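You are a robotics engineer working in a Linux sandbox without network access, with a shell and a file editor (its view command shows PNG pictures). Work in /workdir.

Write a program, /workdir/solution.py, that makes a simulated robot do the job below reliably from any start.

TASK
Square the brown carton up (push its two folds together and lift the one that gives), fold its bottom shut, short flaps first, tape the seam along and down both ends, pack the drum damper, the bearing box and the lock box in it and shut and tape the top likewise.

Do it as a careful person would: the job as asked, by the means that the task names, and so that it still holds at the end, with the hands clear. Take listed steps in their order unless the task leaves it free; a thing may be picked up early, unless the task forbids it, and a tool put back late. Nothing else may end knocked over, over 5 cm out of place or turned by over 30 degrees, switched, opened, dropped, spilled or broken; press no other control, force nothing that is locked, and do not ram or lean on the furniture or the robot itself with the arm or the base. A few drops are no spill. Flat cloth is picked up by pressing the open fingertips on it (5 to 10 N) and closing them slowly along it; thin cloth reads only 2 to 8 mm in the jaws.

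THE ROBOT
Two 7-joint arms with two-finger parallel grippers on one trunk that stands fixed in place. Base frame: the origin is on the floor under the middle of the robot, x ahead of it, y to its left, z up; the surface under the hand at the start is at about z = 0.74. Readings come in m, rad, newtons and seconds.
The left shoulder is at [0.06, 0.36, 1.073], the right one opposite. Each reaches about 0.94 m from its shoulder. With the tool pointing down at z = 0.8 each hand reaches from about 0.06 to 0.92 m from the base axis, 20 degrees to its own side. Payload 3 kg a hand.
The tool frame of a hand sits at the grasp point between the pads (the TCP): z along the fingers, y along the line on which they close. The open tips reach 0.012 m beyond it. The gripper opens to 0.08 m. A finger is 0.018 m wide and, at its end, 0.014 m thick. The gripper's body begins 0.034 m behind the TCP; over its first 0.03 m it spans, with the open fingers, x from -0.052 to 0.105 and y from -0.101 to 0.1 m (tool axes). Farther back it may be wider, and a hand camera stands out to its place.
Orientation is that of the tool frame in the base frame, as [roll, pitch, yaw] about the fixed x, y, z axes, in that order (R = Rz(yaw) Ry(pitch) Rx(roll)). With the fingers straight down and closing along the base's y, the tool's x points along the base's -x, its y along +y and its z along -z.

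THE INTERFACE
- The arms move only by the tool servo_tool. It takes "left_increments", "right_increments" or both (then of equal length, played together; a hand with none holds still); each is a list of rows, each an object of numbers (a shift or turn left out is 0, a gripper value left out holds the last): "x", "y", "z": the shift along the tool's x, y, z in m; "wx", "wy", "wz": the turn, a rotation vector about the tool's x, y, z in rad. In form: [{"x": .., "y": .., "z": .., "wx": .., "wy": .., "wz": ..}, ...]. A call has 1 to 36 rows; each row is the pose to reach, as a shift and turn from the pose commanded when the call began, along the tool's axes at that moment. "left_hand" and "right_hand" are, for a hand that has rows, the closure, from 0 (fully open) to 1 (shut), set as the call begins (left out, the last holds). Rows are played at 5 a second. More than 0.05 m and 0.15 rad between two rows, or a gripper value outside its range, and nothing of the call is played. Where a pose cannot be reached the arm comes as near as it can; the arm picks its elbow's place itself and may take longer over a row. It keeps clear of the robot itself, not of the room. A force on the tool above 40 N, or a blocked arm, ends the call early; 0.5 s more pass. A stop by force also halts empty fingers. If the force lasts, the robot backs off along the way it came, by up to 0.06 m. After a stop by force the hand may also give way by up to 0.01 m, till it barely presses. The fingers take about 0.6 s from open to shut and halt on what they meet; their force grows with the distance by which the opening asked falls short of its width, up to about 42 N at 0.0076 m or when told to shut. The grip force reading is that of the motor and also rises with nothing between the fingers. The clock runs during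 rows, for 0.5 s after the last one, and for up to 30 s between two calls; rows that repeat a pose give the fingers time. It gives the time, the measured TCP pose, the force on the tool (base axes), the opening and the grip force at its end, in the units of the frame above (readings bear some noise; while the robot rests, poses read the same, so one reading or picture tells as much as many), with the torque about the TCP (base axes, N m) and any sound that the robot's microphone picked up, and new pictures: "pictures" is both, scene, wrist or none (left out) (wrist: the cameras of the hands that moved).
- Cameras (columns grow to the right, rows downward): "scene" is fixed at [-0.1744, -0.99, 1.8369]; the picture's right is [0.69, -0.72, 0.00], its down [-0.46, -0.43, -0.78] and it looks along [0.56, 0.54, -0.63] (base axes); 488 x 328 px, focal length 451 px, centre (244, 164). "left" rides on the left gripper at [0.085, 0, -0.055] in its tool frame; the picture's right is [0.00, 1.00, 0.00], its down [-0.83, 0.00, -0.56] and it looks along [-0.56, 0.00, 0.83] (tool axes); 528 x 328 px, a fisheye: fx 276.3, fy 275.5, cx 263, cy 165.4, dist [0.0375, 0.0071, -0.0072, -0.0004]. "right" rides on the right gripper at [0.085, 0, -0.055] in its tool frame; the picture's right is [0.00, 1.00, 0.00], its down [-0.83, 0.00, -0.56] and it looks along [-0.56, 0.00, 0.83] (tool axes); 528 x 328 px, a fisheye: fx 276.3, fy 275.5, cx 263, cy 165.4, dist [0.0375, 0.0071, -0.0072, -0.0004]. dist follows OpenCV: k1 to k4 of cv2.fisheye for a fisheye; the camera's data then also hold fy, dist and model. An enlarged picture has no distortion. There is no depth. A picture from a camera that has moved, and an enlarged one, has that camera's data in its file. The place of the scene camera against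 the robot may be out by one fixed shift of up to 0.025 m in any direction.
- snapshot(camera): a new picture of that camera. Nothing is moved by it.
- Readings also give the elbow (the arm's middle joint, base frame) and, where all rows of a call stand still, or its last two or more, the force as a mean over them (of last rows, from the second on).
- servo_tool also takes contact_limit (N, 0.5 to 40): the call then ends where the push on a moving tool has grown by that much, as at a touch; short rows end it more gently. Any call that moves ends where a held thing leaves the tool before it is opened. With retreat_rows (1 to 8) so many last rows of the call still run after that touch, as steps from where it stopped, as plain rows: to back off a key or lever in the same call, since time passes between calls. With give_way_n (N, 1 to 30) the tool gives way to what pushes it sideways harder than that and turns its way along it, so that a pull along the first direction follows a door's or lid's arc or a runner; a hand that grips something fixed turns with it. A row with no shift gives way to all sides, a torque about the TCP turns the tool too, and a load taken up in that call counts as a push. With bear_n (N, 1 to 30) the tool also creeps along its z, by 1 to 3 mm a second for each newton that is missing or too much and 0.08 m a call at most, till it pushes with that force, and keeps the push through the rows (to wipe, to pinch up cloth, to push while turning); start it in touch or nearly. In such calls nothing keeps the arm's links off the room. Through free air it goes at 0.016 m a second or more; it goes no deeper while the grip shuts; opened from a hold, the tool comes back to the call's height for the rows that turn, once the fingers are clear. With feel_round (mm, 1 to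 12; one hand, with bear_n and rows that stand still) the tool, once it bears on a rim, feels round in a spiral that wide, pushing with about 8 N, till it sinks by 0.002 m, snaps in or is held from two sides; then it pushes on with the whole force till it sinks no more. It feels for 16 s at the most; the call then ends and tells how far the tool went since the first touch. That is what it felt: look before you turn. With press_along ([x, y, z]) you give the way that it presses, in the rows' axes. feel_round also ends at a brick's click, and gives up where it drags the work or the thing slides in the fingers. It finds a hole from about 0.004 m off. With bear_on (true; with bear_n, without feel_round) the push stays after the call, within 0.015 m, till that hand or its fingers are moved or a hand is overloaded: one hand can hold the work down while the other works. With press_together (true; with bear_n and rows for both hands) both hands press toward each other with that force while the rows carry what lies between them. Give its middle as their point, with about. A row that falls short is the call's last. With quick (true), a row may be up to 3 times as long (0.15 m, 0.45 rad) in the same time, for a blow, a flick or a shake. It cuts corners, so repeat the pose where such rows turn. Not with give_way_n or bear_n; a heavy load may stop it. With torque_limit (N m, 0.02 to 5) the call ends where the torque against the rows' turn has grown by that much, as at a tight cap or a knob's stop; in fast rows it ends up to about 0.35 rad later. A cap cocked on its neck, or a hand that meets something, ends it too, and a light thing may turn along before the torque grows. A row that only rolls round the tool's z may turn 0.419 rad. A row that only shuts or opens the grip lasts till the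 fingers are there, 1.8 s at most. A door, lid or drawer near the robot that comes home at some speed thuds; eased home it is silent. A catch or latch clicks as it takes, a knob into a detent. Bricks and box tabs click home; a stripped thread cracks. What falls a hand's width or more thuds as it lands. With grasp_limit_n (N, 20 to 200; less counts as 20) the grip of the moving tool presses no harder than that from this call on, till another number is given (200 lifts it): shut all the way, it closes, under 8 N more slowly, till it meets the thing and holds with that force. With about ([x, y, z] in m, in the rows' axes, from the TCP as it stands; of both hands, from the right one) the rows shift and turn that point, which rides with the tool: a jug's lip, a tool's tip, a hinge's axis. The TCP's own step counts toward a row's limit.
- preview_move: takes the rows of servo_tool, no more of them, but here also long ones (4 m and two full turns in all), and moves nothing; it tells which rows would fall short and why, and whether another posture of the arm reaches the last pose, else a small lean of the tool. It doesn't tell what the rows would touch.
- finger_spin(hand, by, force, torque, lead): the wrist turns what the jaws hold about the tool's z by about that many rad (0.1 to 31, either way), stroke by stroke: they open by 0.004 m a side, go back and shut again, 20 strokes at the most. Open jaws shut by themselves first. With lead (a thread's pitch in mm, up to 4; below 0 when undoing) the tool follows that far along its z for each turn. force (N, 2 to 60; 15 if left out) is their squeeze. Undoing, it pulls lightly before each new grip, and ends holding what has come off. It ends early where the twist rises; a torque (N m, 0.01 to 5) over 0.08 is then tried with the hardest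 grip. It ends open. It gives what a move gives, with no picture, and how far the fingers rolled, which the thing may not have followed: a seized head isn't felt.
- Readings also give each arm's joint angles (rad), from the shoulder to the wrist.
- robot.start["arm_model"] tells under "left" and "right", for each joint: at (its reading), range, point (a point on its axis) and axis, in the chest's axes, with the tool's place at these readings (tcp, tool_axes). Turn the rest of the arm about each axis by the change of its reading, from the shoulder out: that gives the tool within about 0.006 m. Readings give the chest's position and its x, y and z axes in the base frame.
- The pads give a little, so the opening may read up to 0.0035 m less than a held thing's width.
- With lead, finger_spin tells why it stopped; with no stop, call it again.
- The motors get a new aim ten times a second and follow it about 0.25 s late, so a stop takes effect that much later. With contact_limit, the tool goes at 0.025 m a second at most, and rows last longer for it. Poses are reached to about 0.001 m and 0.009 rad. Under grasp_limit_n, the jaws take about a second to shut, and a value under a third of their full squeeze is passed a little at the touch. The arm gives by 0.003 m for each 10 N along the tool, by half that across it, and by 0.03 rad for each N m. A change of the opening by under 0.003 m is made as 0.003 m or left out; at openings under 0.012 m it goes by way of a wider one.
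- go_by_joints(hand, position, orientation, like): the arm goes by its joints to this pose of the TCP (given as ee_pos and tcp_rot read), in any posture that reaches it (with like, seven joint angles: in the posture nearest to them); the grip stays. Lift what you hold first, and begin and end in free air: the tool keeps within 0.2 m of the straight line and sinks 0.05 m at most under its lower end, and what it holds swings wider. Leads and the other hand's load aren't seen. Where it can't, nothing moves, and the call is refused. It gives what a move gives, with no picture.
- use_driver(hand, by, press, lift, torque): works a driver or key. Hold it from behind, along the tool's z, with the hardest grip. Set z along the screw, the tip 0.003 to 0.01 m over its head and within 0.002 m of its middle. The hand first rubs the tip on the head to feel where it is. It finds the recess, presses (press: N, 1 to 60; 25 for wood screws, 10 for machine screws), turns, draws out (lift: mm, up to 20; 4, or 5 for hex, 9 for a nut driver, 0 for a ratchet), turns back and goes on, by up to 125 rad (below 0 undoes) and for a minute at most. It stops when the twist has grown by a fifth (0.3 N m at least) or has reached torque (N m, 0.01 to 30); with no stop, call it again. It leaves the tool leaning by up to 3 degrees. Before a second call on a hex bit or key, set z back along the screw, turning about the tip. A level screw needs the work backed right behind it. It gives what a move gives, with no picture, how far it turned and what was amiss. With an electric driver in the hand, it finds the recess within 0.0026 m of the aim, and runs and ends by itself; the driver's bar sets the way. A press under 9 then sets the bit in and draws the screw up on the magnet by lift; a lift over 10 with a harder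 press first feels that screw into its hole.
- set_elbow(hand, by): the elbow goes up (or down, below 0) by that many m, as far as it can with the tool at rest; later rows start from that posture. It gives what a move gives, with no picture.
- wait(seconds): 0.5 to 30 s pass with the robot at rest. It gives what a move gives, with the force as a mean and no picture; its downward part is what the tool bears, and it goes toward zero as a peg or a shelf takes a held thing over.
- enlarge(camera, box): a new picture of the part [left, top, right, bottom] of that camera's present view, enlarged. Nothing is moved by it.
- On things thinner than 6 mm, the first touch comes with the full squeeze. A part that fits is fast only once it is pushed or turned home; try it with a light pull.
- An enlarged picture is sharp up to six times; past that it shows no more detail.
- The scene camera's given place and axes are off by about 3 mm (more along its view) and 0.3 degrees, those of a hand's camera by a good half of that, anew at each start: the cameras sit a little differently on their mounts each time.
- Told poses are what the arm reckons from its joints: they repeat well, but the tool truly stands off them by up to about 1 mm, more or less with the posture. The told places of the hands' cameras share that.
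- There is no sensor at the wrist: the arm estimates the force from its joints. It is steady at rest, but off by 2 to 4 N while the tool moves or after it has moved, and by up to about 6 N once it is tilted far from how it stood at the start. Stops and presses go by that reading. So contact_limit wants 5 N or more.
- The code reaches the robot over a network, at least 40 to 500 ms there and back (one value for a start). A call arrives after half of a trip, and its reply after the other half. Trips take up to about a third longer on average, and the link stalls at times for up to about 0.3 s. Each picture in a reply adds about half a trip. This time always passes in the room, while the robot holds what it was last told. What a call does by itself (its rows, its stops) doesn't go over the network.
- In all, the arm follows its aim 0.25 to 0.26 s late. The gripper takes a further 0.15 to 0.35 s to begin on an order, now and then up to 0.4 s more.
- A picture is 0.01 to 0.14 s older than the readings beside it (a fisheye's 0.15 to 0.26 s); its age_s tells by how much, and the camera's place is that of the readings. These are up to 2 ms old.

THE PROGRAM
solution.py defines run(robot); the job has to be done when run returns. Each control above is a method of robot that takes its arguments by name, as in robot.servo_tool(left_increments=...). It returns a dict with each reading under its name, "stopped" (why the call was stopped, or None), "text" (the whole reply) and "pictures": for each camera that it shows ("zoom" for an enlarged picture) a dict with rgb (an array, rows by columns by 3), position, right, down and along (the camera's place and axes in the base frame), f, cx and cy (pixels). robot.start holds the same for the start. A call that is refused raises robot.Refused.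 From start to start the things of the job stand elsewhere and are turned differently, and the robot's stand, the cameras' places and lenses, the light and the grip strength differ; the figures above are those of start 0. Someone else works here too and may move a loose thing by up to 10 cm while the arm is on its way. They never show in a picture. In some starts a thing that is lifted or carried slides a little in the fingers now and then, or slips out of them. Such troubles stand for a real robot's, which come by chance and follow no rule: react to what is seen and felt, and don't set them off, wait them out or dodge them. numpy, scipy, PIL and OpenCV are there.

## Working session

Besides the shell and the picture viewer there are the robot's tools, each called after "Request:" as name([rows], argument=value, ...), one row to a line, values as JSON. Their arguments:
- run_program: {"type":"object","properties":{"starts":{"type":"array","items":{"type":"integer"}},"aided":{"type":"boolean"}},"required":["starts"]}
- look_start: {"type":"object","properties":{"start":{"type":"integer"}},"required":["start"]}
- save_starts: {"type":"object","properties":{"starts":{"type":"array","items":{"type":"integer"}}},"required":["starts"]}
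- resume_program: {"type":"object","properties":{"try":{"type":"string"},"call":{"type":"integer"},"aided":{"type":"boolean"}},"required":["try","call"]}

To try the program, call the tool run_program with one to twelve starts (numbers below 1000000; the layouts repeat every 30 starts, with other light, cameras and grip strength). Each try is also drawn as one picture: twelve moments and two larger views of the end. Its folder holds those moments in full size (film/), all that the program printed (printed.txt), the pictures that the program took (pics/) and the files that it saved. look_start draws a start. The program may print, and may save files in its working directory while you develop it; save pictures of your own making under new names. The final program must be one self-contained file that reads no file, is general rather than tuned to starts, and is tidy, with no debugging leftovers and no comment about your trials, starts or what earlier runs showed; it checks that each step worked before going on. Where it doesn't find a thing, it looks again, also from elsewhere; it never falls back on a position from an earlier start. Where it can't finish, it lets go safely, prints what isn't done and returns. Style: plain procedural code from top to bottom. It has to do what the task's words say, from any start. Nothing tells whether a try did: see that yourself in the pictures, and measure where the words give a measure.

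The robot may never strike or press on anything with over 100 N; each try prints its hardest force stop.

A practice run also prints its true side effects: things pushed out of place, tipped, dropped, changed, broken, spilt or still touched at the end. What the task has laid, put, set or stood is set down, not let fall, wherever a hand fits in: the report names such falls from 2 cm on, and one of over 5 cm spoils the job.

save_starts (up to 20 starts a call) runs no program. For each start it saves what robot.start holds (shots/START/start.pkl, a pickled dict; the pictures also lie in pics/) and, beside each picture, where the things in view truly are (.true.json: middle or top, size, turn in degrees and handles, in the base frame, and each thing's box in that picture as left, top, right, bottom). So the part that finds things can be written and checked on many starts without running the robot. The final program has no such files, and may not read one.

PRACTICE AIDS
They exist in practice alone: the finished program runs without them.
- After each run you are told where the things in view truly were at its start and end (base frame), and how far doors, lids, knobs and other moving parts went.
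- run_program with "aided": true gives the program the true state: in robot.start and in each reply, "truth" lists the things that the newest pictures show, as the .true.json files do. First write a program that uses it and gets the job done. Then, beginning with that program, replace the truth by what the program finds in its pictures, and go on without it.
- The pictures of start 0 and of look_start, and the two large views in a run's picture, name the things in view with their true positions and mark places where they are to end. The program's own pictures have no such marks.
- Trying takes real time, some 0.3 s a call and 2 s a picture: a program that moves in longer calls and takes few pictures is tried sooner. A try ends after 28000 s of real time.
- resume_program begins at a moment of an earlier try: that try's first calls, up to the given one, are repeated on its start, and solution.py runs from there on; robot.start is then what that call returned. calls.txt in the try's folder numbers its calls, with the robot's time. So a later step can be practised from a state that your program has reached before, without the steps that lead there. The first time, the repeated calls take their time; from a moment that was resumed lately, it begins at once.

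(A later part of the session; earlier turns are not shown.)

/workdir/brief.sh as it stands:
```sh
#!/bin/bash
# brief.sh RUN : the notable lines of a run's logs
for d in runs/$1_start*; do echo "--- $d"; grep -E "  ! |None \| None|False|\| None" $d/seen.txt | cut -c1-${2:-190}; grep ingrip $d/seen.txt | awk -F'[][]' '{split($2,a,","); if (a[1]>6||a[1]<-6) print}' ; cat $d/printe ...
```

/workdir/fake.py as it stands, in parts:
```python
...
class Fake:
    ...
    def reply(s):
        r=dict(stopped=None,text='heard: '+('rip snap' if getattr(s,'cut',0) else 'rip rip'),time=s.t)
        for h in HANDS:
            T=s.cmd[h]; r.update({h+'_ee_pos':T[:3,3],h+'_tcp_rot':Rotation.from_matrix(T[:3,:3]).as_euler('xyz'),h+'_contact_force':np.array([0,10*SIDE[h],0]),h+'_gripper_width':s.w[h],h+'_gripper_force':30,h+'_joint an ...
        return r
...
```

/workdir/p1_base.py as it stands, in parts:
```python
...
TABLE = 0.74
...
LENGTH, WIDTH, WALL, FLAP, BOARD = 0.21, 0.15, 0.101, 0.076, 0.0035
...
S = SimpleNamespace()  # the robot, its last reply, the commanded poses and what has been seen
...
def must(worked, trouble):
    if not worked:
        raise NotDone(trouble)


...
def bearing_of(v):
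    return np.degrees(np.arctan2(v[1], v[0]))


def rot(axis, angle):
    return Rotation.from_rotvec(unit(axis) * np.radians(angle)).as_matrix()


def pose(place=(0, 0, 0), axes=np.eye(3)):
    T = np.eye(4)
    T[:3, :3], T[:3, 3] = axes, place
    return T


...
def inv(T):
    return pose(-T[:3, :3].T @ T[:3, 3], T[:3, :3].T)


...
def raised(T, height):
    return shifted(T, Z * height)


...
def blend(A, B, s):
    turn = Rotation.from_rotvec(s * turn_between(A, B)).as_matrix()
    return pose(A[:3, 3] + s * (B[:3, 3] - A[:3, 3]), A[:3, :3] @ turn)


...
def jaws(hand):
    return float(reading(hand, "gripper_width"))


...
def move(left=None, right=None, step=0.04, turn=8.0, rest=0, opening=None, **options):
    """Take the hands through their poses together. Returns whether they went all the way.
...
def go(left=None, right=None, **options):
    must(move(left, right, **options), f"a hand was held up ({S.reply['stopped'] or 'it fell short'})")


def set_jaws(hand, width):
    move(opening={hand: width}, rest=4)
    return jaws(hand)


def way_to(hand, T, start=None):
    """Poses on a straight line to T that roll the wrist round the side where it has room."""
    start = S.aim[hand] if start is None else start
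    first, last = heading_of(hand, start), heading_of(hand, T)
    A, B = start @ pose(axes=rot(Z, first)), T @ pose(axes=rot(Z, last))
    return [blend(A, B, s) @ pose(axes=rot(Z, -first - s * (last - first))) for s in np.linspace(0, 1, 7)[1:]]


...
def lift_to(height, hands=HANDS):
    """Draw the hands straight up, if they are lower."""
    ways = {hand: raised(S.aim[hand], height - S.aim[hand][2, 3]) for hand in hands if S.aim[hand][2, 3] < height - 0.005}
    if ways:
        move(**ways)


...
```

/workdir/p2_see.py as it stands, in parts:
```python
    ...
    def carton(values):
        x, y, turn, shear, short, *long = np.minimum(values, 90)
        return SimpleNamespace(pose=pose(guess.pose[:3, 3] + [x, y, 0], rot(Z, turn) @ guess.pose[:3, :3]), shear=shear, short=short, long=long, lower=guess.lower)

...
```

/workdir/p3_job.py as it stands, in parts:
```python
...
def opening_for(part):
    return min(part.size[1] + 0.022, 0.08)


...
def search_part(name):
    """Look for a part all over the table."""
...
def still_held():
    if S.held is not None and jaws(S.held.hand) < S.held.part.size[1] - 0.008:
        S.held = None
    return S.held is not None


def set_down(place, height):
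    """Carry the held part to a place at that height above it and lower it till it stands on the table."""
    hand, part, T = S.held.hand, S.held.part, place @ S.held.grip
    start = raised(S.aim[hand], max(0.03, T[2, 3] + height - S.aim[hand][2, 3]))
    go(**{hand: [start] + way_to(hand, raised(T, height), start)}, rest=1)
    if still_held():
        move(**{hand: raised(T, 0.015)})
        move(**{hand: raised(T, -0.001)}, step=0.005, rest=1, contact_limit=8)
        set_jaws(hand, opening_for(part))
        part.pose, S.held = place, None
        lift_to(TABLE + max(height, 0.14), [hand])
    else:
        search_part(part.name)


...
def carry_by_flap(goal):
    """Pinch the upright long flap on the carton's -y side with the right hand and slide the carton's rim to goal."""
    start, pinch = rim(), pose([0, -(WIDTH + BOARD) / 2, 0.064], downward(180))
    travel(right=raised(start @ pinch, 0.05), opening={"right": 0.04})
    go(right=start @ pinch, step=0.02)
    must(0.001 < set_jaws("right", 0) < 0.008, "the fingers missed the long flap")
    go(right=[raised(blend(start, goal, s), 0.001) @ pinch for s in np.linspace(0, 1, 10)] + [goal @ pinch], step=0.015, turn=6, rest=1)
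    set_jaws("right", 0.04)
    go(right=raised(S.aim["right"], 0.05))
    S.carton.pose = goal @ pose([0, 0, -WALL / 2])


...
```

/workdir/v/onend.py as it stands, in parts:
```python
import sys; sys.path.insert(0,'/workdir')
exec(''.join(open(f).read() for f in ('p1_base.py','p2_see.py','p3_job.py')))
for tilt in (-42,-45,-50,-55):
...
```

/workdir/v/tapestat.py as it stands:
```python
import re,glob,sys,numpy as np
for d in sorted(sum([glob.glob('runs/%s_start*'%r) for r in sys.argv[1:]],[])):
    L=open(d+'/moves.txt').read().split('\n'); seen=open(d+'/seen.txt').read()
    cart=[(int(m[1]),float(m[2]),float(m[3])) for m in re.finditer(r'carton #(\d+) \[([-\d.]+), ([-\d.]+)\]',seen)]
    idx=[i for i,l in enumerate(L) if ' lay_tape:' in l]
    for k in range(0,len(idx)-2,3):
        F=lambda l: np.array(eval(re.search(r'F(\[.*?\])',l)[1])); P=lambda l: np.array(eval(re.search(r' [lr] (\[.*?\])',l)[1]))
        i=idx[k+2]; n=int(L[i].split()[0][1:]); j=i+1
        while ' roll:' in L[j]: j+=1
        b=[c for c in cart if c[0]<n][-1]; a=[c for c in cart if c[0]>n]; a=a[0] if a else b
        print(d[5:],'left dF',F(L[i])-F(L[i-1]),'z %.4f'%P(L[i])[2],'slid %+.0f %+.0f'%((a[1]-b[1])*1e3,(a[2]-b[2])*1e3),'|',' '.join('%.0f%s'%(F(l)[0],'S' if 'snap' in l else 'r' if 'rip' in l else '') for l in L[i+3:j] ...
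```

Request:
run_program(starts=[36,41,30,31,33,34,37,49], aided=true)

```text
start 36: the program ran to its end; ended at 849 s after 420 calls; force stops 0; side effects: drum damper was let fall 3 cm into its place; bearing box was let fall 3 cm into its place; lock box was let fall 2 cm into its place; picture: runs/057_start36/film.png
truly, at the start (base frame, m): brown carton middle [0.693, -0.172, 0.742], turned -63.0 degrees; drum damper middle [0.761, 0.06, 0.753], turned -41.0 degrees; brown carton inside top [0.653, -0.192, 0.818], turned -63.0 degrees; bearing box middle [0.61, 0.147, 0.752], turned -84.0 degrees; lock box middle [0.791, 0.186, 0.759], turned -11.0 degrees; brown carton front bottom flap middle [0.613, -0.212, 0.742], turned to 0.0 degrees (shut 90.0, open 0.0); brown carton left bottom flap middle [0.603, -0.183, 0.748], turned to 0.0 degrees (shut 90.0, open 0.0); brown carton back bottom flap middle [0.68, -0.346, 0.751], turned to 0.0 degrees (shut 90.0, open 0.0); brown carton left wall middle [0.679, -0.145, 0.748], turned to 2.0 degrees (shut 90.0, open 0.0); brown carton back wall middle [0.759, -0.306, 0.751], turned to 178.0 degrees (shut 90.0, open 0.0); brown carton left top flap middle [0.755, -0.107, 0.748], turned to 0.0 degrees (shut 90.0, open 0.0); red tape gun middle [0.762, -0.5, 0.769], turned 6.0 degrees; brown carton front top flap middle [0.772, -0.132, 0.742], turned to 0.0 degrees (shut 90.0, open 0.0)
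truly, at the end (base frame, m): brown carton middle [0.656, 0.01, 0.792], turned -2.0 degrees; brown carton back top flap middle [0.655, -0.106, 0.844], turned to 89.1 degrees (shut 90.0, open 0.0); brown carton front top flap middle [0.654, -0.028, 0.843], turned to 89.6 degrees (shut 90.0, open 0.0); brown carton left top flap middle [0.586, -0.064, 0.839], turned to 89.7 degrees (shut 90.0, open 0.0); brown carton back wall middle [0.654, -0.144, 0.792], turned to 91.5 degrees (shut 90.0, open 0.0); brown carton right top flap middle [0.723, -0.07, 0.839], turned to 89.7 degrees (shut 90.0, open 0.0); brown carton left wall middle [0.548, -0.063, 0.792], turned to 88.5 degrees (shut 90.0, open 0.0); brown carton right wall middle [0.762, -0.071, 0.792], turned to 88.5 degrees (shut 90.0, open 0.0); red tape gun middle [0.763, -0.494, 0.769], turned 7.0 degrees
truly, parts that move: brown carton front bottom flap turns from 90 (shut) to 0 (open) degrees: 0 at the start, 0 to 90.3 on the way, 90 at the end; brown carton left bottom flap turns from 90 (shut) to 0 (open) degrees: 0 at the start, 0 to 117.1 on the way, 89.7 at the end; brown carton back bottom flap turns from 90 (shut) to 0 (open) degrees: 0 at the start, -0.3 to 90.1 on the way, 90 at the end; brown carton left wall turns from 90 (shut) to 0 (open) degrees: 2 at the start, 2 to 135 on the way, 88.5 at the end; brown carton back wall turns from 90 (shut) to 0 (open) degrees: 178 at the start, 45 to 178 on the way, 91.5 at the end; brown carton left top flap turns from 90 (shut) to 0 (open) degrees: 0 at the start, 0 to 89.7 on the way, 89.7 at the end; brown carton front top flap turns from 90 (shut) to 0 (open) degrees: 0 at the start, -129.5 to 90 on the way, 89.6 at the end; brown carton back top flap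 turns from 90 (shut) to 0 (open) degrees: 0 at the start, -128.3 to 90 on the way, 89.1 at the end
The carton is packed and taped at the bottom and the top.

start 41: the program ran to its end; ended at 720 s after 346 calls; force stops 0; side effects: drum damper was let fall 3 cm into its place; bearing box was let fall 4 cm into its place; picture: runs/057_start41/film.png
truly, at the start (base frame, m): drum damper middle [0.785, 0.017, 0.753], turned -6.0 degrees; brown carton inside top [0.675, -0.143, 0.818], turned -111.0 degrees; bearing box middle [0.704, 0.188, 0.752], turned -74.0 degrees; lock box middle [0.861, 0.111, 0.759], turned -16.0 degrees; brown carton back bottom flap middle [0.581, -0.268, 0.751], turned to 0.0 degrees (shut 90.0, open 0.0); brown carton right bottom flap middle [0.574, -0.298, 0.744], turned to -0.0 degrees (shut 90.0, open 0.0); brown carton back wall middle [0.664, -0.299, 0.751], turned to 178.0 degrees (shut 90.0, open 0.0); brown carton front bottom flap middle [0.634, -0.128, 0.742], turned to 0.0 degrees (shut 90.0, open 0.0); brown carton back top flap middle [0.747, -0.331, 0.751], turned to 0.0 degrees (shut 90.0, open 0.0); brown carton left bottom flap middle [0.648, -0.101, 0.748], turned to 0.0 degrees (shut 90.0, open 0.0); brown carton left wall middle [0.728, -0.131, 0.748], turned to 2.0 degrees (shut 90.0, open 0.0); brown carton front top flap middle [0.8, -0.19, 0.742], turned to 0.0 degrees (shut 90.0, open 0.0); brown carton left top flap middle [0.807, -0.161, 0.748], turned to 0.0 degrees (shut 90.0, open 0.0)
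truly, at the end (base frame, m): brown carton middle [0.654, 0.017, 0.792], turned -4.0 degrees; brown carton back top flap middle [0.652, -0.099, 0.843], turned to 89.9 degrees (shut 90.0, open 0.0); brown carton front top flap middle [0.652, -0.021, 0.843], turned to 90.2 degrees (shut 90.0, open 0.0); brown carton left top flap middle [0.583, -0.055, 0.839], turned to 89.9 degrees (shut 90.0, open 0.0); brown carton back wall middle [0.649, -0.137, 0.792], turned to 91.7 degrees (shut 90.0, open 0.0); brown carton right top flap middle [0.72, -0.065, 0.839], turned to 89.9 degrees (shut 90.0, open 0.0); brown carton left wall middle [0.545, -0.054, 0.792], turned to 88.3 degrees (shut 90.0, open 0.0); brown carton right wall middle [0.758, -0.067, 0.792], turned to 88.3 degrees (shut 90.0, open 0.0)
truly, parts that move: brown carton back bottom flap turns from 90 (shut) to 0 (open) degrees: 0 at the start, -0.3 to 90 on the way, 90 at the end; brown carton right bottom flap turns from 90 (shut) to 0 (open) degrees: -0 at the start, -0 to 118.9 on the way, 89.7 at the end; brown carton back wall turns from 90 (shut) to 0 (open) degrees: 178 at the start, 45 to 178 on the way, 91.7 at the end; brown carton front bottom flap turns from 90 (shut) to 0 (open) degrees: 0 at the start, 0 to 90.2 on the way, 90 at the end; brown carton back top flap turns from 90 (shut) to 0 (open) degrees: 0 at the start, -133.7 to 90.1 on the way, 89.9 at the end; brown carton left bottom flap turns from 90 (shut) to 0 (open) degrees: 0 at the start, 0 to 118.1 on the way, 89.7 at the end; brown carton left wall turns from 90 (shut) to 0 (open) degrees: 2 at the start, 2 to 135 on the way, 88.3 at the end; brown carton front top flap turns from 90 (shut) to 0 (open) degrees: 0 at the start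, -128.5 to 90.3 on the way, 90.2 at the end
The carton is packed and taped at the bottom and the top.

start 30: the program ran to its end; ended at 830 s after 371 calls; force stops 0; side effects: drum damper was let fall 3 cm into its place; bearing box was let fall 3 cm into its place; lock box was let fall 2 cm into its place; picture: runs/057_start30/film.png
truly, at the start (base frame, m): brown carton middle [0.751, -0.132, 0.742], turned -108.0 degrees; drum damper middle [0.657, 0.074, 0.753], turned 12.0 degrees; brown carton inside top [0.709, -0.118, 0.818], turned -108.0 degrees; bearing box middle [0.701, 0.172, 0.752], turned -73.0 degrees; lock box middle [0.859, 0.174, 0.759], turned 8.0 degrees; brown carton back bottom flap middle [0.62, -0.246, 0.751], turned to 0.0 degrees (shut 90.0, open 0.0); brown carton right bottom flap middle [0.614, -0.276, 0.744], turned to -0.0 degrees (shut 90.0, open 0.0); brown carton back wall middle [0.704, -0.274, 0.751], turned to 178.0 degrees (shut 90.0, open 0.0); brown carton right wall middle [0.695, -0.303, 0.744], turned to 2.0 degrees (shut 90.0, open 0.0); brown carton front bottom flap middle [0.667, -0.104, 0.742], turned to 0.0 degrees (shut 90.0, open 0.0); brown carton left bottom flap middle [0.68, -0.077, 0.748], turned to 0.0 degrees (shut 90.0, open 0.0); brown carton right top flap middle [0.776, -0.329, 0.744], turned to -0.0 degrees (shut 90.0, open 0.0); brown carton back top flap middle [0.789, -0.302, 0.751], turned to 0.0 degrees (shut 90.0, open 0.0); brown carton left wall middle [0.76, -0.103, 0.748], turned to 2.0 degrees (shut 90.0, open 0.0); brown carton front top flap middle [0.835, -0.159, 0.742], turned to 0.0 degrees (shut 90.0, open 0.0)
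truly, at the end (base frame, m): brown carton middle [0.661, -0.011, 0.793], turned -3.0 degrees; brown carton back top flap middle [0.658, -0.127, 0.843], turned to 90.0 degrees (shut 90.0, open 0.0); brown carton front top flap middle [0.659, -0.05, 0.843], turned to 90.2 degrees (shut 90.0, open 0.0); brown carton left top flap middle [0.59, -0.083, 0.84], turned to 89.9 degrees (shut 90.0, open 0.0); brown carton back wall middle [0.656, -0.165, 0.792], turned to 91.6 degrees (shut 90.0, open 0.0); brown carton right top flap middle [0.727, -0.093, 0.84], turned to 89.9 degrees (shut 90.0, open 0.0); brown carton left wall middle [0.552, -0.082, 0.793], turned to 88.4 degrees (shut 90.0, open 0.0); brown carton right wall middle [0.765, -0.094, 0.793], turned to 88.4 degrees (shut 90.0, open 0.0)
truly, parts that move: brown carton back bottom flap turns from 90 (shut) to 0 (open) degrees: 0 at the start, -0.3 to 90 on the way, 89.7 at the end; brown carton right bottom flap turns from 90 (shut) to 0 (open) degrees: -0 at the start, -0 to 121.4 on the way, 89.7 at the end; brown carton back wall turns from 90 (shut) to 0 (open) degrees: 178 at the start, 46.1 to 178 on the way, 91.6 at the end; brown carton right wall turns from 90 (shut) to 0 (open) degrees: 2 at the start, 2 to 133.9 on the way, 88.4 at the end; brown carton front bottom flap turns from 90 (shut) to 0 (open) degrees: 0 at the start, 0 to 90 on the way, 89.7 at the end; brown carton left bottom flap turns from 90 (shut) to 0 (open) degrees: 0 at the start, 0 to 118.1 on the way, 89.7 at the end; brown carton right top flap turns from 90 (shut) to 0 (open) degrees: -0 at the start, -0 to 90 on the way, 89.9 at the end; brown carton back top flap turns from 90 (shut) to 0 (open) degrees: 0 at the start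, -135.6 to 90.3 on the way, 90 at the end
The carton is packed and taped at the bottom and the top.

start 31: the program ran to its end; ended at 728 s after 340 calls; force stops 0; side effects: drum damper was let fall 3 cm into its place; bearing box was let fall 3 cm into its place; picture: runs/057_start31/film.png
truly, at the start (base frame, m): drum damper middle [0.715, 0.014, 0.753], turned -8.0 degrees; brown carton inside top [0.702, -0.159, 0.818], turned -121.0 degrees; bearing box middle [0.693, 0.201, 0.752], turned -69.0 degrees; lock box middle [0.84, 0.207, 0.759], turned -35.0 degrees; brown carton right bottom flap middle [0.575, -0.293, 0.744], turned to -0.0 degrees (shut 90.0, open 0.0); brown carton back bottom flap middle [0.587, -0.265, 0.751], turned to 0.0 degrees (shut 90.0, open 0.0); brown carton right wall middle [0.648, -0.337, 0.744], turned to 2.0 degrees (shut 90.0, open 0.0); brown carton back wall middle [0.663, -0.311, 0.751], turned to 178.0 degrees (shut 90.0, open 0.0); brown carton back top flap middle [0.74, -0.356, 0.751], turned to 0.0 degrees (shut 90.0, open 0.0); brown carton front bottom flap middle [0.664, -0.137, 0.742], turned to 0.0 degrees (shut 90.0, open 0.0); brown carton left bottom flap middle [0.683, -0.113, 0.748], turned to 0.0 degrees (shut 90.0, open 0.0); brown carton left wall middle [0.756, -0.156, 0.748], turned to 2.0 degrees (shut 90.0, open 0.0); red tape gun middle [0.752, -0.517, 0.769], turned -8.0 degrees; brown carton front top flap middle [0.816, -0.228, 0.742], turned to 0.0 degrees (shut 90.0, open 0.0); brown carton left top flap middle [0.828, -0.2, 0.748], turned to 0.0 degrees (shut 90.0, open 0.0)
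truly, at the end (base frame, m): brown carton middle [0.656, -0.007, 0.792], turned 0.0 degrees; brown carton front top flap middle [0.657, -0.045, 0.843], turned to 90.2 degrees (shut 90.0, open 0.0); brown carton back top flap middle [0.662, -0.123, 0.843], turned to 90.1 degrees (shut 90.0, open 0.0); brown carton left top flap middle [0.59, -0.084, 0.839], turned to 89.9 degrees (shut 90.0, open 0.0); brown carton back wall middle [0.662, -0.161, 0.792], turned to 91.7 degrees (shut 90.0, open 0.0); brown carton right top flap middle [0.728, -0.084, 0.839], turned to 89.9 degrees (shut 90.0, open 0.0); brown carton left wall middle [0.552, -0.085, 0.792], turned to 88.3 degrees (shut 90.0, open 0.0); brown carton right wall middle [0.766, -0.083, 0.792], turned to 88.3 degrees (shut 90.0, open 0.0); red tape gun middle [0.759, -0.518, 0.769], turned -6.0 degrees
truly, parts that move: brown carton right bottom flap turns from 90 (shut) to 0 (open) degrees: -0 at the start, -0 to 117.3 on the way, 89.7 at the end; brown carton back bottom flap turns from 90 (shut) to 0 (open) degrees: 0 at the start, -0.1 to 90.3 on the way, 90 at the end; brown carton right wall turns from 90 (shut) to 0 (open) degrees: 2 at the start, 2 to 135 on the way, 88.3 at the end; brown carton back wall turns from 90 (shut) to 0 (open) degrees: 178 at the start, 45 to 178 on the way, 91.7 at the end; brown carton back top flap turns from 90 (shut) to 0 (open) degrees: 0 at the start, -127.6 to 90.3 on the way, 90.1 at the end; brown carton front bottom flap turns from 90 (shut) to 0 (open) degrees: 0 at the start, 0 to 90.3 on the way, 90 at the end; brown carton left bottom flap turns from 90 (shut) to 0 (open) degrees: 0 at the start, 0 to 118.3 on the way, 89.7 at the end; brown carton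 left wall turns from 90 (shut) to 0 (open) degrees: 2 at the start, 2 to 135 on the way, 88.3 at the end
The carton is packed and taped at the bottom and the top.

start 33: the program ran to its end; ended at 49 s after 28 calls; force stops 0; side effects: none; picture: runs/057_start33/film.png
truly, at the start (base frame, m): brown carton middle [0.672, -0.145, 0.742], turned -85.0 degrees; drum damper middle [0.797, 0.063, 0.753], turned 2.0 degrees; brown carton inside top [0.627, -0.149, 0.818], turned -85.0 degrees; bearing box middle [0.716, 0.176, 0.752], turned -51.0 degrees; lock box middle [0.905, 0.147, 0.759], turned -16.0 degrees; brown carton back bottom flap middle [0.597, -0.302, 0.751], turned to 0.0 degrees (shut 90.0, open 0.0); brown carton front bottom flap middle [0.583, -0.153, 0.742], turned to 0.0 degrees (shut 90.0, open 0.0); brown carton left bottom flap middle [0.584, -0.123, 0.748], turned to 0.0 degrees (shut 90.0, open 0.0); brown carton back wall middle [0.686, -0.294, 0.751], turned to 178.0 degrees (shut 90.0, open 0.0); brown carton left wall middle [0.669, -0.115, 0.748], turned to 2.0 degrees (shut 90.0, open 0.0); brown carton back top flap middle [0.774, -0.285, 0.751], turned to 0.0 degrees (shut 90.0, open 0.0)
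truly, at the end (base frame, m): brown carton middle [0.672, -0.145, 0.742], turned -85.0 degrees; drum damper middle [0.71, 0.31, 0.753], turned 0.0 degrees; brown carton inside top [0.627, -0.149, 0.818], turned -85.0 degrees; bearing box middle [0.716, 0.176, 0.752], turned -51.0 degrees; lock box middle [0.902, 0.149, 0.759], turned -14.0 degrees; brown carton left top flap middle [0.754, -0.107, 0.748], turned to 0.0 degrees (shut 90.0, open 0.0); brown carton right bottom flap middle [0.604, -0.332, 0.744], turned to -0.0 degrees (shut 90.0, open 0.0); brown carton back bottom flap middle [0.597, -0.302, 0.751], turned to 0.0 degrees (shut 90.0, open 0.0); brown carton right wall middle [0.689, -0.324, 0.744], turned to 2.0 degrees (shut 90.0, open 0.0); brown carton back wall middle [0.686, -0.294, 0.751], turned to 178.0 degrees (shut 90.0, open 0.0)
truly, parts that move: brown carton back bottom flap turns from 90 (shut) to 0 (open) degrees: 0 at the start, 0 to 0 on the way, 0 at the end; brown carton front bottom flap turns from 90 (shut) to 0 (open) degrees: 0 at the start, 0 to 0 on the way, 0 at the end; brown carton left bottom flap turns from 90 (shut) to 0 (open) degrees: 0 at the start, 0 to 0 on the way, 0 at the end; brown carton back wall turns from 90 (shut) to 0 (open) degrees: 178 at the start, 178 to 178 on the way, 178 at the end; brown carton left wall turns from 90 (shut) to 0 (open) degrees: 2 at the start, 2 to 2 on the way, 2 at the end; brown carton back top flap turns from 90 (shut) to 0 (open) degrees: 0 at the start, 0 to 0 on the way, 0 at the end; brown carton left top flap turns from 90 (shut) to 0 (open) degrees: 0 at the start, 0 to 0 on the way, 0 at the end; brown carton front top flap turns from 90 (shut) to 0 (open) degrees: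 0 at the start, 0 to 0 on the way, 0 at the end
Stopped: a hand was held up (stopped in row 4 (left hand): the held thing left the tool; the commanded pose is now the measured one). Not done: clearing a place to work on; squaring the carton up; standing it bottom up; folding the bottom shut; taping the bottom; turning the carton upright; spreading the top flaps; packing the drum damper; packing the bearing box; packing the lock box; folding the top shut; taping the top.

start 34: the program ran to its end; ended at 628 s after 322 calls; force stops 0; side effects: bearing box was let fall 4 cm into its place; picture: runs/057_start34/film.png
truly, at the start (base frame, m): brown carton middle [0.695, -0.17, 0.742], turned -105.0 degrees; drum damper middle [0.747, 0.044, 0.753], turned -24.0 degrees; brown carton inside top [0.652, -0.158, 0.818], turned -105.0 degrees; bearing box middle [0.67, 0.167, 0.752], turned -118.0 degrees; lock box middle [0.835, 0.206, 0.759], turned -10.0 degrees; brown carton back bottom flap middle [0.572, -0.292, 0.751], turned to 0.0 degrees (shut 90.0, open 0.0); brown carton back wall middle [0.658, -0.315, 0.751], turned to 178.0 degrees (shut 90.0, open 0.0); brown carton front bottom flap middle [0.609, -0.147, 0.742], turned to 0.0 degrees (shut 90.0, open 0.0); brown carton right wall middle [0.65, -0.344, 0.744], turned to 2.0 degrees (shut 90.0, open 0.0); brown carton left bottom flap middle [0.621, -0.119, 0.748], turned to 0.0 degrees (shut 90.0, open 0.0); brown carton left wall middle [0.703, -0.14, 0.748], turned to 2.0 degrees (shut 90.0, open 0.0); brown carton back top flap middle [0.744, -0.337, 0.751], turned to 0.0 degrees (shut 90.0, open 0.0); brown carton front top flap middle [0.781, -0.192, 0.742], turned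 to 0.0 degrees (shut 90.0, open 0.0); brown carton left top flap middle [0.785, -0.162, 0.748], turned to 0.0 degrees (shut 90.0, open 0.0)
truly, at the end (base frame, m): brown carton middle [0.656, -0.004, 0.792], turned -3.0 degrees; brown carton back top flap middle [0.656, -0.119, 0.843], turned to 90.0 degrees (shut 90.0, open 0.0); brown carton front top flap middle [0.654, -0.042, 0.843], turned to 90.2 degrees (shut 90.0, open 0.0); brown carton left top flap middle [0.586, -0.076, 0.839], turned to 89.9 degrees (shut 90.0, open 0.0); brown carton back wall middle [0.654, -0.157, 0.792], turned to 92.4 degrees (shut 90.0, open 0.0); brown carton right top flap middle [0.723, -0.085, 0.839], turned to 89.9 degrees (shut 90.0, open 0.0); brown carton left wall middle [0.548, -0.075, 0.792], turned to 87.6 degrees (shut 90.0, open 0.0); brown carton right wall middle [0.762, -0.086, 0.792], turned to 87.6 degrees (shut 90.0, open 0.0)
truly, parts that move: brown carton back bottom flap turns from 90 (shut) to 0 (open) degrees: 0 at the start, -0.3 to 90.1 on the way, 90 at the end; brown carton back wall turns from 90 (shut) to 0 (open) degrees: 178 at the start, 45 to 178 on the way, 92.4 at the end; brown carton front bottom flap turns from 90 (shut) to 0 (open) degrees: 0 at the start, 0 to 90.3 on the way, 90 at the end; brown carton right wall turns from 90 (shut) to 0 (open) degrees: 2 at the start, 2 to 135 on the way, 87.6 at the end; brown carton left bottom flap turns from 90 (shut) to 0 (open) degrees: 0 at the start, 0 to 117.9 on the way, 89.7 at the end; brown carton left wall turns from 90 (shut) to 0 (open) degrees: 2 at the start, 2 to 135 on the way, 87.6 at the end; brown carton back top flap turns from 90 (shut) to 0 (open) degrees: 0 at the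 start, -131 to 90.3 on the way, 90 at the end; brown carton front top flap turns from 90 (shut) to 0 (open) degrees: 0 at the start, -129.2 to 90.3 on the way, 90.2 at the end
The carton is packed and taped at the bottom and the top.

start 37: the program ran to its end; ended at 713 s after 363 calls; force stops 0; side effects: drum damper was let fall 3 cm into its place; bearing box was let fall 3 cm into its place; picture: runs/057_start37/film.png
truly, at the start (base frame, m): brown carton middle [0.699, -0.175, 0.742], turned -110.0 degrees; drum damper middle [0.707, 0.069, 0.753], turned -24.0 degrees; brown carton inside top [0.657, -0.159, 0.818], turned -110.0 degrees; bearing box middle [0.623, 0.184, 0.752], turned -77.0 degrees; lock box middle [0.796, 0.163, 0.759], turned -8.0 degrees; brown carton back bottom flap middle [0.565, -0.285, 0.751], turned to 0.0 degrees (shut 90.0, open 0.0); brown carton right bottom flap middle [0.558, -0.315, 0.744], turned to -0.0 degrees (shut 90.0, open 0.0); brown carton back wall middle [0.648, -0.315, 0.751], turned to 178.0 degrees (shut 90.0, open 0.0); brown carton front bottom flap middle [0.616, -0.144, 0.742], turned to 0.0 degrees (shut 90.0, open 0.0); brown carton right wall middle [0.638, -0.344, 0.744], turned to 2.0 degrees (shut 90.0, open 0.0); brown carton left bottom flap middle [0.63, -0.117, 0.748], turned to 0.0 degrees (shut 90.0, open 0.0); brown carton left wall middle [0.71, -0.146, 0.748], turned to 2.0 degrees (shut 90.0, open 0.0); brown carton back top flap middle [0.732, -0.346, 0.751], turned to 0.0 degrees (shut 90.0, open 0.0); brown carton right top flap middle [0.718, -0.373, 0.744], turned to -0.0 degrees (shut 90.0, open 0.0); brown carton front top flap middle [0.783,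 -0.205, 0.742], turned to 0.0 degrees (shut 90.0, open 0.0); brown carton left top flap middle [0.789, -0.175, 0.748], turned to 0.0 degrees (shut 90.0, open 0.0)
truly, at the end (base frame, m): brown carton middle [0.654, -0.004, 0.792], turned -3.0 degrees; brown carton back top flap middle [0.653, -0.119, 0.843], turned to 90.1 degrees (shut 90.0, open 0.0); brown carton front top flap middle [0.652, -0.042, 0.843], turned to 90.2 degrees (shut 90.0, open 0.0); brown carton left top flap middle [0.584, -0.075, 0.839], turned to 89.9 degrees (shut 90.0, open 0.0); brown carton back wall middle [0.651, -0.157, 0.792], turned to 92.2 degrees (shut 90.0, open 0.0); brown carton right top flap middle [0.721, -0.086, 0.839], turned to 89.9 degrees (shut 90.0, open 0.0); brown carton left wall middle [0.546, -0.075, 0.792], turned to 87.8 degrees (shut 90.0, open 0.0); brown carton right wall middle [0.759, -0.087, 0.792], turned to 87.8 degrees (shut 90.0, open 0.0)
truly, parts that move: brown carton back bottom flap turns from 90 (shut) to 0 (open) degrees: 0 at the start, -0.1 to 90 on the way, 90 at the end; brown carton right bottom flap turns from 90 (shut) to 0 (open) degrees: -0 at the start, -0 to 118.5 on the way, 89.7 at the end; brown carton back wall turns from 90 (shut) to 0 (open) degrees: 178 at the start, 45 to 178 on the way, 92.2 at the end; brown carton front bottom flap turns from 90 (shut) to 0 (open) degrees: 0 at the start, 0 to 90.3 on the way, 90 at the end; brown carton right wall turns from 90 (shut) to 0 (open) degrees: 2 at the start, 2 to 135 on the way, 87.8 at the end; brown carton left bottom flap turns from 90 (shut) to 0 (open) degrees: 0 at the start, 0 to 116.2 on the way, 89.7 at the end; brown carton left wall turns from 90 (shut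) to 0 (open) degrees: 2 at the start, 2 to 135 on the way, 87.8 at the end; brown carton back top flap turns from 90 (shut) to 0 (open) degrees: 0 at the start, -131.2 to 90.3 on the way, 90.1 at the end
The carton is packed and taped at the bottom and the top.

start 49: the program ran to its end; ended at 687 s after 347 calls; force stops 0; side effects: drum damper was let fall 2 cm into its place; bearing box was let fall 4 cm into its place; picture: runs/057_start49/film.png
truly, at the start (base frame, m): brown carton middle [0.653, -0.234, 0.742], turned -64.0 degrees; drum damper middle [0.67, -0.067, 0.753], turned 6.0 degrees; brown carton inside top [0.613, -0.254, 0.818], turned -64.0 degrees; bearing box middle [0.657, 0.088, 0.752], turned -50.0 degrees; lock box middle [0.87, -0.05, 0.759], turned -1.0 degrees; brown carton front bottom flap middle [0.573, -0.273, 0.742], turned to 0.0 degrees (shut 90.0, open 0.0); brown carton back bottom flap middle [0.639, -0.408, 0.751], turned to 0.0 degrees (shut 90.0, open 0.0); brown carton left bottom flap middle [0.563, -0.244, 0.748], turned to 0.0 degrees (shut 90.0, open 0.0); brown carton left wall middle [0.639, -0.207, 0.748], turned to 2.0 degrees (shut 90.0, open 0.0); brown carton back wall middle [0.718, -0.369, 0.751], turned to 178.0 degrees (shut 90.0, open 0.0); brown carton left top flap middle [0.716, -0.17, 0.748], turned to 0.0 degrees (shut 90.0, open 0.0); brown carton front top flap middle [0.732, -0.195, 0.742], turned to 0.0 degrees (shut 90.0, open 0.0); brown carton back top flap middle [0.798, -0.33, 0.751], turned to 0.0 degrees (shut 90.0, open 0.0)
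truly, at the end (base frame, m): brown carton middle [0.654, -0.006, 0.792], turned -2.0 degrees; brown carton back top flap middle [0.655, -0.121, 0.843], turned to 90.0 degrees (shut 90.0, open 0.0); brown carton front top flap middle [0.652, -0.044, 0.843], turned to 90.2 degrees (shut 90.0, open 0.0); brown carton left top flap middle [0.585, -0.078, 0.839], turned to 89.9 degrees (shut 90.0, open 0.0); brown carton back wall middle [0.653, -0.159, 0.792], turned to 92.3 degrees (shut 90.0, open 0.0); brown carton right top flap middle [0.722, -0.087, 0.839], turned to 89.9 degrees (shut 90.0, open 0.0); brown carton left wall middle [0.546, -0.078, 0.792], turned to 87.7 degrees (shut 90.0, open 0.0); brown carton right wall middle [0.76, -0.087, 0.792], turned to 87.7 degrees (shut 90.0, open 0.0)
truly, parts that move: brown carton front bottom flap turns from 90 (shut) to 0 (open) degrees: 0 at the start, 0 to 90.3 on the way, 90 at the end; brown carton back bottom flap turns from 90 (shut) to 0 (open) degrees: 0 at the start, -0.4 to 90 on the way, 90 at the end; brown carton left bottom flap turns from 90 (shut) to 0 (open) degrees: 0 at the start, 0 to 117.6 on the way, 89.7 at the end; brown carton left wall turns from 90 (shut) to 0 (open) degrees: 2 at the start, 2 to 135 on the way, 87.7 at the end; brown carton back wall turns from 90 (shut) to 0 (open) degrees: 178 at the start, 45 to 178 on the way, 92.3 at the end; brown carton left top flap turns from 90 (shut) to 0 (open) degrees: 0 at the start, 0 to 90 on the way, 89.9 at the end; brown carton front top flap turns from 90 (shut) to 0 (open) degrees: 0 at the start, -131.2 to 90.3 on the way, 90.2 at the end; brown carton back top flap turns from 90 (shut) to 0 (open) degrees: 0 at the start, -132.1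 to 90.3 on the way, 90 at the end
The carton is packed and taped at the bottom and the top.
```

```bash
cd /workdir; ./brief.sh 057 170 | grep -v "^The carton"; tail -8 runs/057_start33/moves.txt | cut -c1-200; python3 v/tapestat.py 057 | cut -c1-150; grep -h "leant\|would meet" runs/057*/moves.txt | cut -c1-250; grep -h "left the tool" runs/0[45]*/moves.txt | cut -c1-110
```

```text
--- runs/057_start30
  ! #117 ['bring_gun:1235', 'tape_seam:1315'] stopped in row 5 (right hand): the held thing left the tool; the commanded pose is now the measured one
  ! #264 ['lower_into_carton:1096', 'pack:1111'] stopped in row 4 (left hand): the held thing left the tool; the commanded pose is now the measured one
   inside #272 lock box False ([0.193, 0.26, -0.084], 8.0, 0) seen False
     ingrip #118 [23.0, -50.0, -36.0] mm grip 28
--- runs/057_start31
--- runs/057_start33
  ! #25 ['set_down:726', 'make_ready:747'] stopped in row 4 (left hand): the held thing left the tool; the commanded pose is now the measured one
Stopped: a hand was held up (stopped in row 4 (left hand): the held thing left the tool; the commanded pose is now the measured one). Not done: clearing a place to work on; squaring the carton up; standing it bottom up; folding the bottom shut; taping the bottom; turning the carton upright; spreading the top flaps; packing the drum damper; packing the bearing box; packing the lock box; folding the top shut; taping the top.
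--- runs/057_start34
--- runs/057_start36
  ! #244 ['lower_into_carton:1096', 'pack:1111'] stopped in row 5 (left hand): the held thing left the tool; the commanded pose is now the measured one
   inside #252 lock box False ([0.101, 0.256, -0.084], -4.0, 0) seen False
  ! #265 ['lower_into_carton:1096', 'pack:1111'] stopped in row 8 (left hand): the held thing left the tool; the commanded pose is now the measured one
   inside #273 lock box False ([0.081, 0.254, -0.084], -24.0, 0) seen False
  ! #339 ['bring_gun:1235', 'tape_seam:1315'] stopped in row 8 (right hand): the held thing left the tool; the commanded pose is now the measured one
     ingrip #340 [32.0, -44.0, -36.0] mm grip 23
--- runs/057_start37
--- runs/057_start41
--- runs/057_start49
#19 t35 straighten:260 l [0.8793, 0.1533, 0.9099] F[0.0, -1.0, -1.0] w0.0801 Q7 [0.03, 0.96, 0.3, 1.24, -0.29, 0.46, -3.15]
#22 t38 pick_up:702 l [0.8744, 0.1576, 0.8065] F[-0.0, 0.0, 0.0] w0.0721
#23 t41 pick_up:703 l [0.8741, 0.1581, 0.7655] F[-0.0, -1.0, 0.0] w0.0721
#24 t42 set_jaws:219 l [0.8741, 0.158, 0.7656] F[-0.0, -1.0, 0.0] w0.0493
#25 t44 set_down:726 l [0.8469, 0.191, 0.8204] F[-0.0, 0.0, 0.0] w0.0000 stopped in row 4 (left hand): the held thing left the tool; the commanded pose is now the measured one
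#26 t45 back_off:249 l [0.8306, 0.1941, 0.8871] F[-0.0, -0.0, -1.0] w0.0000 r [0.6307, -0.4463, 1.1694] F[0.0, 0.0, 0.0] w0.0801
#27 t47 lift_to:244 l [0.8309, 0.1941, 1.051] F[1.0, -0.0, 0.0] w0.0000
#28 t49 let_go:1349 l [0.8305, 0.1939, 1.0501] F[0.0, -0.0, -1.0] w0.0796 r [0.6299, -0.4466, 1.169] F[-0.0, 1.0, 0.0] w0.0801
057_start30 left dF [-6. -2. -4.] z 0.9035 slid +8 -5 |  
057_start31 left dF [ 0.  1. -3.] z 0.9053 slid +9 -1 |  
057_start34 left dF [-5.  0. -5.] z 0.9041 slid +6 -1 |  
057_start36 left dF [ -1.  -1. -10.] z 0.9088 slid +4 -1 |  
057_start37 left dF [-4. -6. -9.] z 0.9052 slid +2 -2 |  
057_start41 left dF [-1. -1. -4.] z 0.9050 slid +0 -1 |  
057_start49 left dF [-1.  1. -3.] z 0.9043 slid +4 -3 |  
#195 t396 roll:880 r [0.722, -0.5647, 0.8857] F[-1.0, -2.0, 1.0] w0.0000 stopped in row 5 (right hand): the he
#244 t495 lower_into_carton:796 l [0.6596, 0.1164, 0.9828] F[-2.0, 0.0, -0.0] w0.0000 heard: thud stopped in r
#165 t330 put_gun_back:871 r [0.731, -0.5734, 0.7904] F[-2.0, -2.0, 0.0] w0.0000 stopped in row 9 (right hand)
#248 t474 lower_into_carton:796 l [0.7255, 0.3759, 0.9813] F[-0.0, -0.0, 0.0] w0.0458 heard: thud stopped in r
#238 t438 lower_into_carton:796 l [0.6852, 0.4004, 0.8725] F[-1.0, -1.0, 2.0] w0.0000 stopped in row 4 (left h
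#297 t559 lay_tape:922 r [0.7185, -0.5419, 0.8493] F[0.0, 0.0, 1.0] w0.0000 stopped in row 5 (right hand): the
#289 t570 lay_tape:922 r [0.7169, -0.528, 0.8519] F[-1.0, 1.0, -3.0] w0.0000 stopped in row 5 (right hand): th
#287 t600 bring_gun:930 r [0.6778, -0.4605, 0.8042] F[0.0, 0.0, -1.0] w0.0000 stopped in row 5 (right hand): t
#128 t255 withdraw_gun:941 r [0.7957, -0.2002, 1.0628] F[-0.0, 1.0, 2.0] w0.0000 stopped in row 5 (right hand)
#240 t540 lower_into_carton:1041 l [0.6939, 0.1699, 0.9938] F[-0.0, -2.0, -4.0] w0.0430 heard: thud stopped in
#226 t448 lower_into_carton:1041 l [0.598, 0.3005, 0.9886] F[0.0, -0.0, -1.0] w0.0188 heard: thud stopped in r
#275 t540 lower_into_carton:1041 l [0.6102, 0.253, 0.9932] F[-0.0, -1.0, -1.0] w0.0101 heard: thud stopped in 
#246 t483 lower_into_carton:1057 l [0.6835, 0.3984, 0.9062] F[-0.0, -0.0, 1.0] w0.0374 stopped in row 6 (left 
#117 t266 bring_gun:1235 r [0.7598, -0.5526, 0.8048] F[1.0, 2.0, 1.0] w0.0000 stopped in row 5 (right hand): t
#264 t580 lower_into_carton:1096 l [0.8206, 0.17, 0.8693] F[1.0, -2.0, 1.0] w0.0000 stopped in row 4 (left han
#25 t44 set_down:726 l [0.8469, 0.191, 0.8204] F[-0.0, 0.0, 0.0] w0.0000 stopped in row 4 (left hand): the hel
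#244 t503 lower_into_carton:1096 l [0.7536, 0.1918, 0.8994] F[-1.0, -2.0, -1.0] w0.0000 stopped in row 5 (left
#265 t538 lower_into_carton:1096 l [0.7208, 0.1922, 0.9574] F[-2.0, -1.0, -2.0] w0.0074 heard: thud stopped in
#339 t694 bring_gun:1235 r [0.6441, -0.3964, 0.8047] F[0.0, -3.0, 1.0] w0.0000 stopped in row 8 (right hand): 
```

```bash
cd /workdir && python3 - <<'E'
import re,glob,numpy as np
for f in sorted(glob.glob('runs/0[45]*/moves.txt')):
    L=[l for l in open(f).read().split('\n') if l.startswith('#')]
    for i,l in enumerate(L):
        if 'left the tool' in l and ' l [' in l:
            j=i-1
            while 'set_jaws' not in L[j]: j-=1
            P=lambda l: np.array(eval(re.search(r' l (\[.*?\])',l)[1])); d=P(l)-P(L[j])
            print(f[5:-10],l.split()[0],l.split()[2],'w',re.search(r' w([\d.]+)',L[j])[1],'dt',int(l.split()[1][1:])-int(L[j].split()[1][1:]),'up %.2f side %.2f'%(d[2],np.hypot(*d[:2])),P(l),re.search(r'row \d+',l)[0])
E
grep -c lower_into_carton runs/0[45]*/moves.txt | awk -F: '{s+=$2} END {print s/2}'
```

```text
047_start1 #244 lower_into_carton:796 w 0.0488 dt 3 up 0.21 side 0.11 [0.6596 0.1164 0.9828] row 13
047_start12 #248 lower_into_carton:796 w 0.0560 dt 2 up 0.22 side 0.00 [0.7255 0.3759 0.9813] row 8
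047_start2 #238 lower_into_carton:796 w 0.0487 dt 1 up 0.10 side 0.00 [0.6852 0.4004 0.8725] row 4
049_start3 #240 lower_into_carton:1041 w 0.0559 dt 3 up 0.23 side 0.05 [0.6939 0.1699 0.9938] row 12
049_start5 #226 lower_into_carton:1041 w 0.0559 dt 2 up 0.23 side 0.00 [0.598  0.3005 0.9886] row 8
049_start5 #275 lower_into_carton:1041 w 0.0559 dt 3 up 0.23 side 0.06 [0.6102 0.253  0.9932] row 11
055_start32 #246 lower_into_carton:1057 w 0.0486 dt 2 up 0.14 side 0.00 [0.6835 0.3984 0.9062] row 6
057_start30 #264 lower_into_carton:1096 w 0.0488 dt 2 up 0.10 side 0.00 [0.8206 0.17   0.8693] row 4
057_start33 #25 set_down:726 w 0.0493 dt 2 up 0.05 side 0.04 [0.8469 0.191  0.8204] row 4
057_start36 #244 lower_into_carton:1096 w 0.0487 dt 2 up 0.13 side 0.00 [0.7536 0.1918 0.8994] row 5
057_start36 #265 lower_into_carton:1096 w 0.0490 dt 2 up 0.19 side 0.00 [0.7208 0.1922 0.9574] row 8
139
```

```bash
cd /workdir && python3 - <<'E'
def sub(f,a,b):
    s=open(f).read(); assert s.count(a)==1,(s.count(a),a); open(f,'w').write(s.replace(a,b))
f='p3_job.py'
sub(f,'''    if S.held is not None and jaws(S.held.hand) < S.held.part.size[1] - 0.008:''','''    if S.held is not None and (jaws(S.held.hand) < S.held.part.size[1] - 0.008 or "left the tool" in S.reply["text"]):''')
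sub(f,'''    go(**{hand: [start] + way_to(hand, raised(T, height), start)}, rest=1)
    if still_held():
        move(**{hand: raised(T, 0.015)})
        move(**{hand: raised(T, -0.001)}, step=0.005, rest=1, contact_limit=8)
        set_jaws(hand, opening_for(part))
        part.pose, S.held = place, None
        lift_to(TABLE + max(height, 0.14), [hand])
    else:
        search_part(part.name)
''','''    there = move(**{hand: [start] + way_to(hand, raised(T, height), start) + [raised(T, 0.015)]}, rest=1)
    if still_held():
        must(there, f"the {part.name} could not be carried to its place")
        move(**{hand: raised(T, -0.001)}, step=0.005, rest=1, contact_limit=8)
    if still_held():
        set_jaws(hand, opening_for(part))
        part.pose, S.held = place, None
        lift_to(TABLE + max(height, 0.14), [hand])
    else:
        search_part(part.name)
''')
sub(f,'''    go(right=[raised(blend(start, goal, s), 0.001) @ pinch for s in np.linspace(0, 1, 10)] + [goal @ pinch], step=0.015, turn=6, rest=1)
    set_jaws("right", 0.04)
    go(right=raised(S.aim["right"], 0.05))
    S.carton.pose = goal @ pose([0, 0, -WALL / 2])
''','''    move(right=[raised(blend(start, goal, s), 0.001) @ pinch for s in np.linspace(0, 1, 10)] + [goal @ pinch], step=0.015, turn=6, rest=1)
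    reached = S.aim["right"] @ inv(pinch)
    S.carton.pose = pose([*reached[:2, 3], S.carton.pose[2, 3]], rot(Z, bearing_of(reached[:3, 0])))
    set_jaws("right", 0.04)
    go(right=raised(S.aim["right"], 0.05))
''')
E
grep -n "lift_to(1.0)" p3_job.py; sed -n '/def search_part/,/raise NotDone/p' p3_job.py; sed -n '/== taping the bottom/,$p' runs/057_start30/moves.txt | cut -c1-150 | sed -n 1,32p
```

```text
5:    lift_to(1.0)
150:    lift_to(1.0)
def search_part(name):
    """Look for a part all over the table."""
    lift_to(1.0)
    stand_by(["right"])
    for x, y, heading in ((0.55, 0.2, 180), (0.62, 0.36, 180), (0.62, 0.1, 90), (0.5, 0.05, 180)):
        travel(pose([x, y, 1.1], downward(heading)), opening={"left": 0.08})
        part = see_part(look(), name)
        if part is not None:
            S.parts[name] = part
            return
    raise NotDone(f"the {name} is not to be seen")
== taping the bottom
#110 t252 find_gun:1135 r [0.7267, -0.5952, 0.9666] F[2.0, 1.0, -1.0] w0.0800
#111 t254 straighten:260 r [0.7282, -0.5948, 0.967] F[2.0, 2.0, -0.0] w0.0800 Q4 [-0.34, 0.59, 0.0, 1.48, 0.0, 1.06, -0.5]
#114 t259 grip_gun:1152 r [0.7947, -0.5998, 0.8097] F[1.0, 2.0, 0.0] w0.0481
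#115 t261 grip_gun:1153 r [0.7942, -0.6001, 0.7706] F[0.0, 1.0, 4.0] w0.0481
#116 t264 set_jaws:219 r [0.7939, -0.6, 0.7697] F[2.0, 1.0, 4.0] w0.0219
#117 t266 bring_gun:1235 r [0.7598, -0.5526, 0.8048] F[1.0, 2.0, 1.0] w0.0000 stopped in row 5 (right hand): the held thing left the tool; the command
#119 t269 set_jaws:219 r [0.7593, -0.5525, 0.8047] F[1.0, 2.0, 1.0] w0.0478
#120 t271 lift_to:244 r [0.7597, -0.553, 0.9392] F[3.0, 1.0, -1.0] w0.0478
#121 t273 find_gun:1135 r [0.7281, -0.5948, 0.9672] F[2.0, 2.0, -1.0] w0.0798
#124 t277 find_gun:1135 r [0.7244, -0.5983, 0.9673] F[3.0, 2.0, 0.0] w0.0798
#127 t282 grip_gun:1152 r [0.7905, -0.6022, 0.8093] F[1.0, 1.0, 2.0] w0.0478
#128 t284 grip_gun:1153 r [0.7896, -0.6028, 0.7701] F[-0.0, 1.0, 6.0] w0.0478
#129 t287 set_jaws:219 r [0.7899, -0.6023, 0.7699] F[0.0, 2.0, 5.0] w0.0221
#130 t296 bring_gun:1235 r [0.8111, -0.1392, 0.9798] F[4.0, -1.0, -2.0] w0.0219
#132 t299 bring_gun:1235 r [0.8117, -0.0817, 0.9789] F[4.0, -0.0, -2.0] w0.0219
#136 t303 bring_gun:1235 r [0.8132, -0.0814, 1.0514] F[5.0, 0.0, -4.0] w0.0219
#140 t308 roll:1268 r [0.7985, -0.0812, 1.0522] F[8.0, 0.0, -1.0] w0.0219
#141 t310 roll:1268 r [0.7939, -0.082, 1.0517] F[12.0, -0.0, -4.0] w0.0219
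#142 t311 roll:1268 r [0.7924, -0.0818, 1.0521] F[10.0, -1.0, -4.0] w0.0219
#143 t313 roll:1268 r [0.7916, -0.0815, 1.0619] F[11.0, -1.0, -4.0] w0.0221 heard: rip
#144 t317 roll:1268 r [0.7907, -0.0809, 1.1102] F[7.0, -0.0, -5.0] w0.0221 heard: rip, rip
#145 t318 roll:1268 r [0.79, -0.0808, 1.1133] F[8.0, 0.0, -4.0] w0.0221
#146 t320 roll:1268 r [0.7904, -0.0805, 1.1161] F[7.0, 1.0, -5.0] w0.0221
#147 t322 roll:1268 r [0.7766, -0.0809, 1.1231] F[4.0, 3.0, -2.0] w0.0219
#148 t324 roll:1268 r [0.7766, -0.0807, 1.1206] F[5.0, 2.0, -0.0] w0.0219
#149 t325 roll:1268 r [0.7764, -0.0809, 1.1192] F[5.0, 1.0, 0.0] w0.0219
#150 t327 roll:1268 r [0.7763, -0.081, 1.1184] F[5.0, 1.0, 2.0] w0.0219 heard: rip
#151 t328 roll:1268 r [0.7767, -0.0813, 1.1183] F[4.0, 0.0, 4.0] w0.0219
#152 t330 roll:1268 r [0.7579, -0.0805, 1.1185] F[7.0, 1.0, 5.0] w0.0219 heard: rip
#153 t333 roll:1268 r [0.7327, -0.0802, 1.118] F[7.0, 0.0, 4.0] w0.0219 heard: rip
#154 t336 roll:1268 r [0.6982, -0.0803, 1.1183] F[6.0, -0.0, 4.0] w0.0219 heard: rip
```

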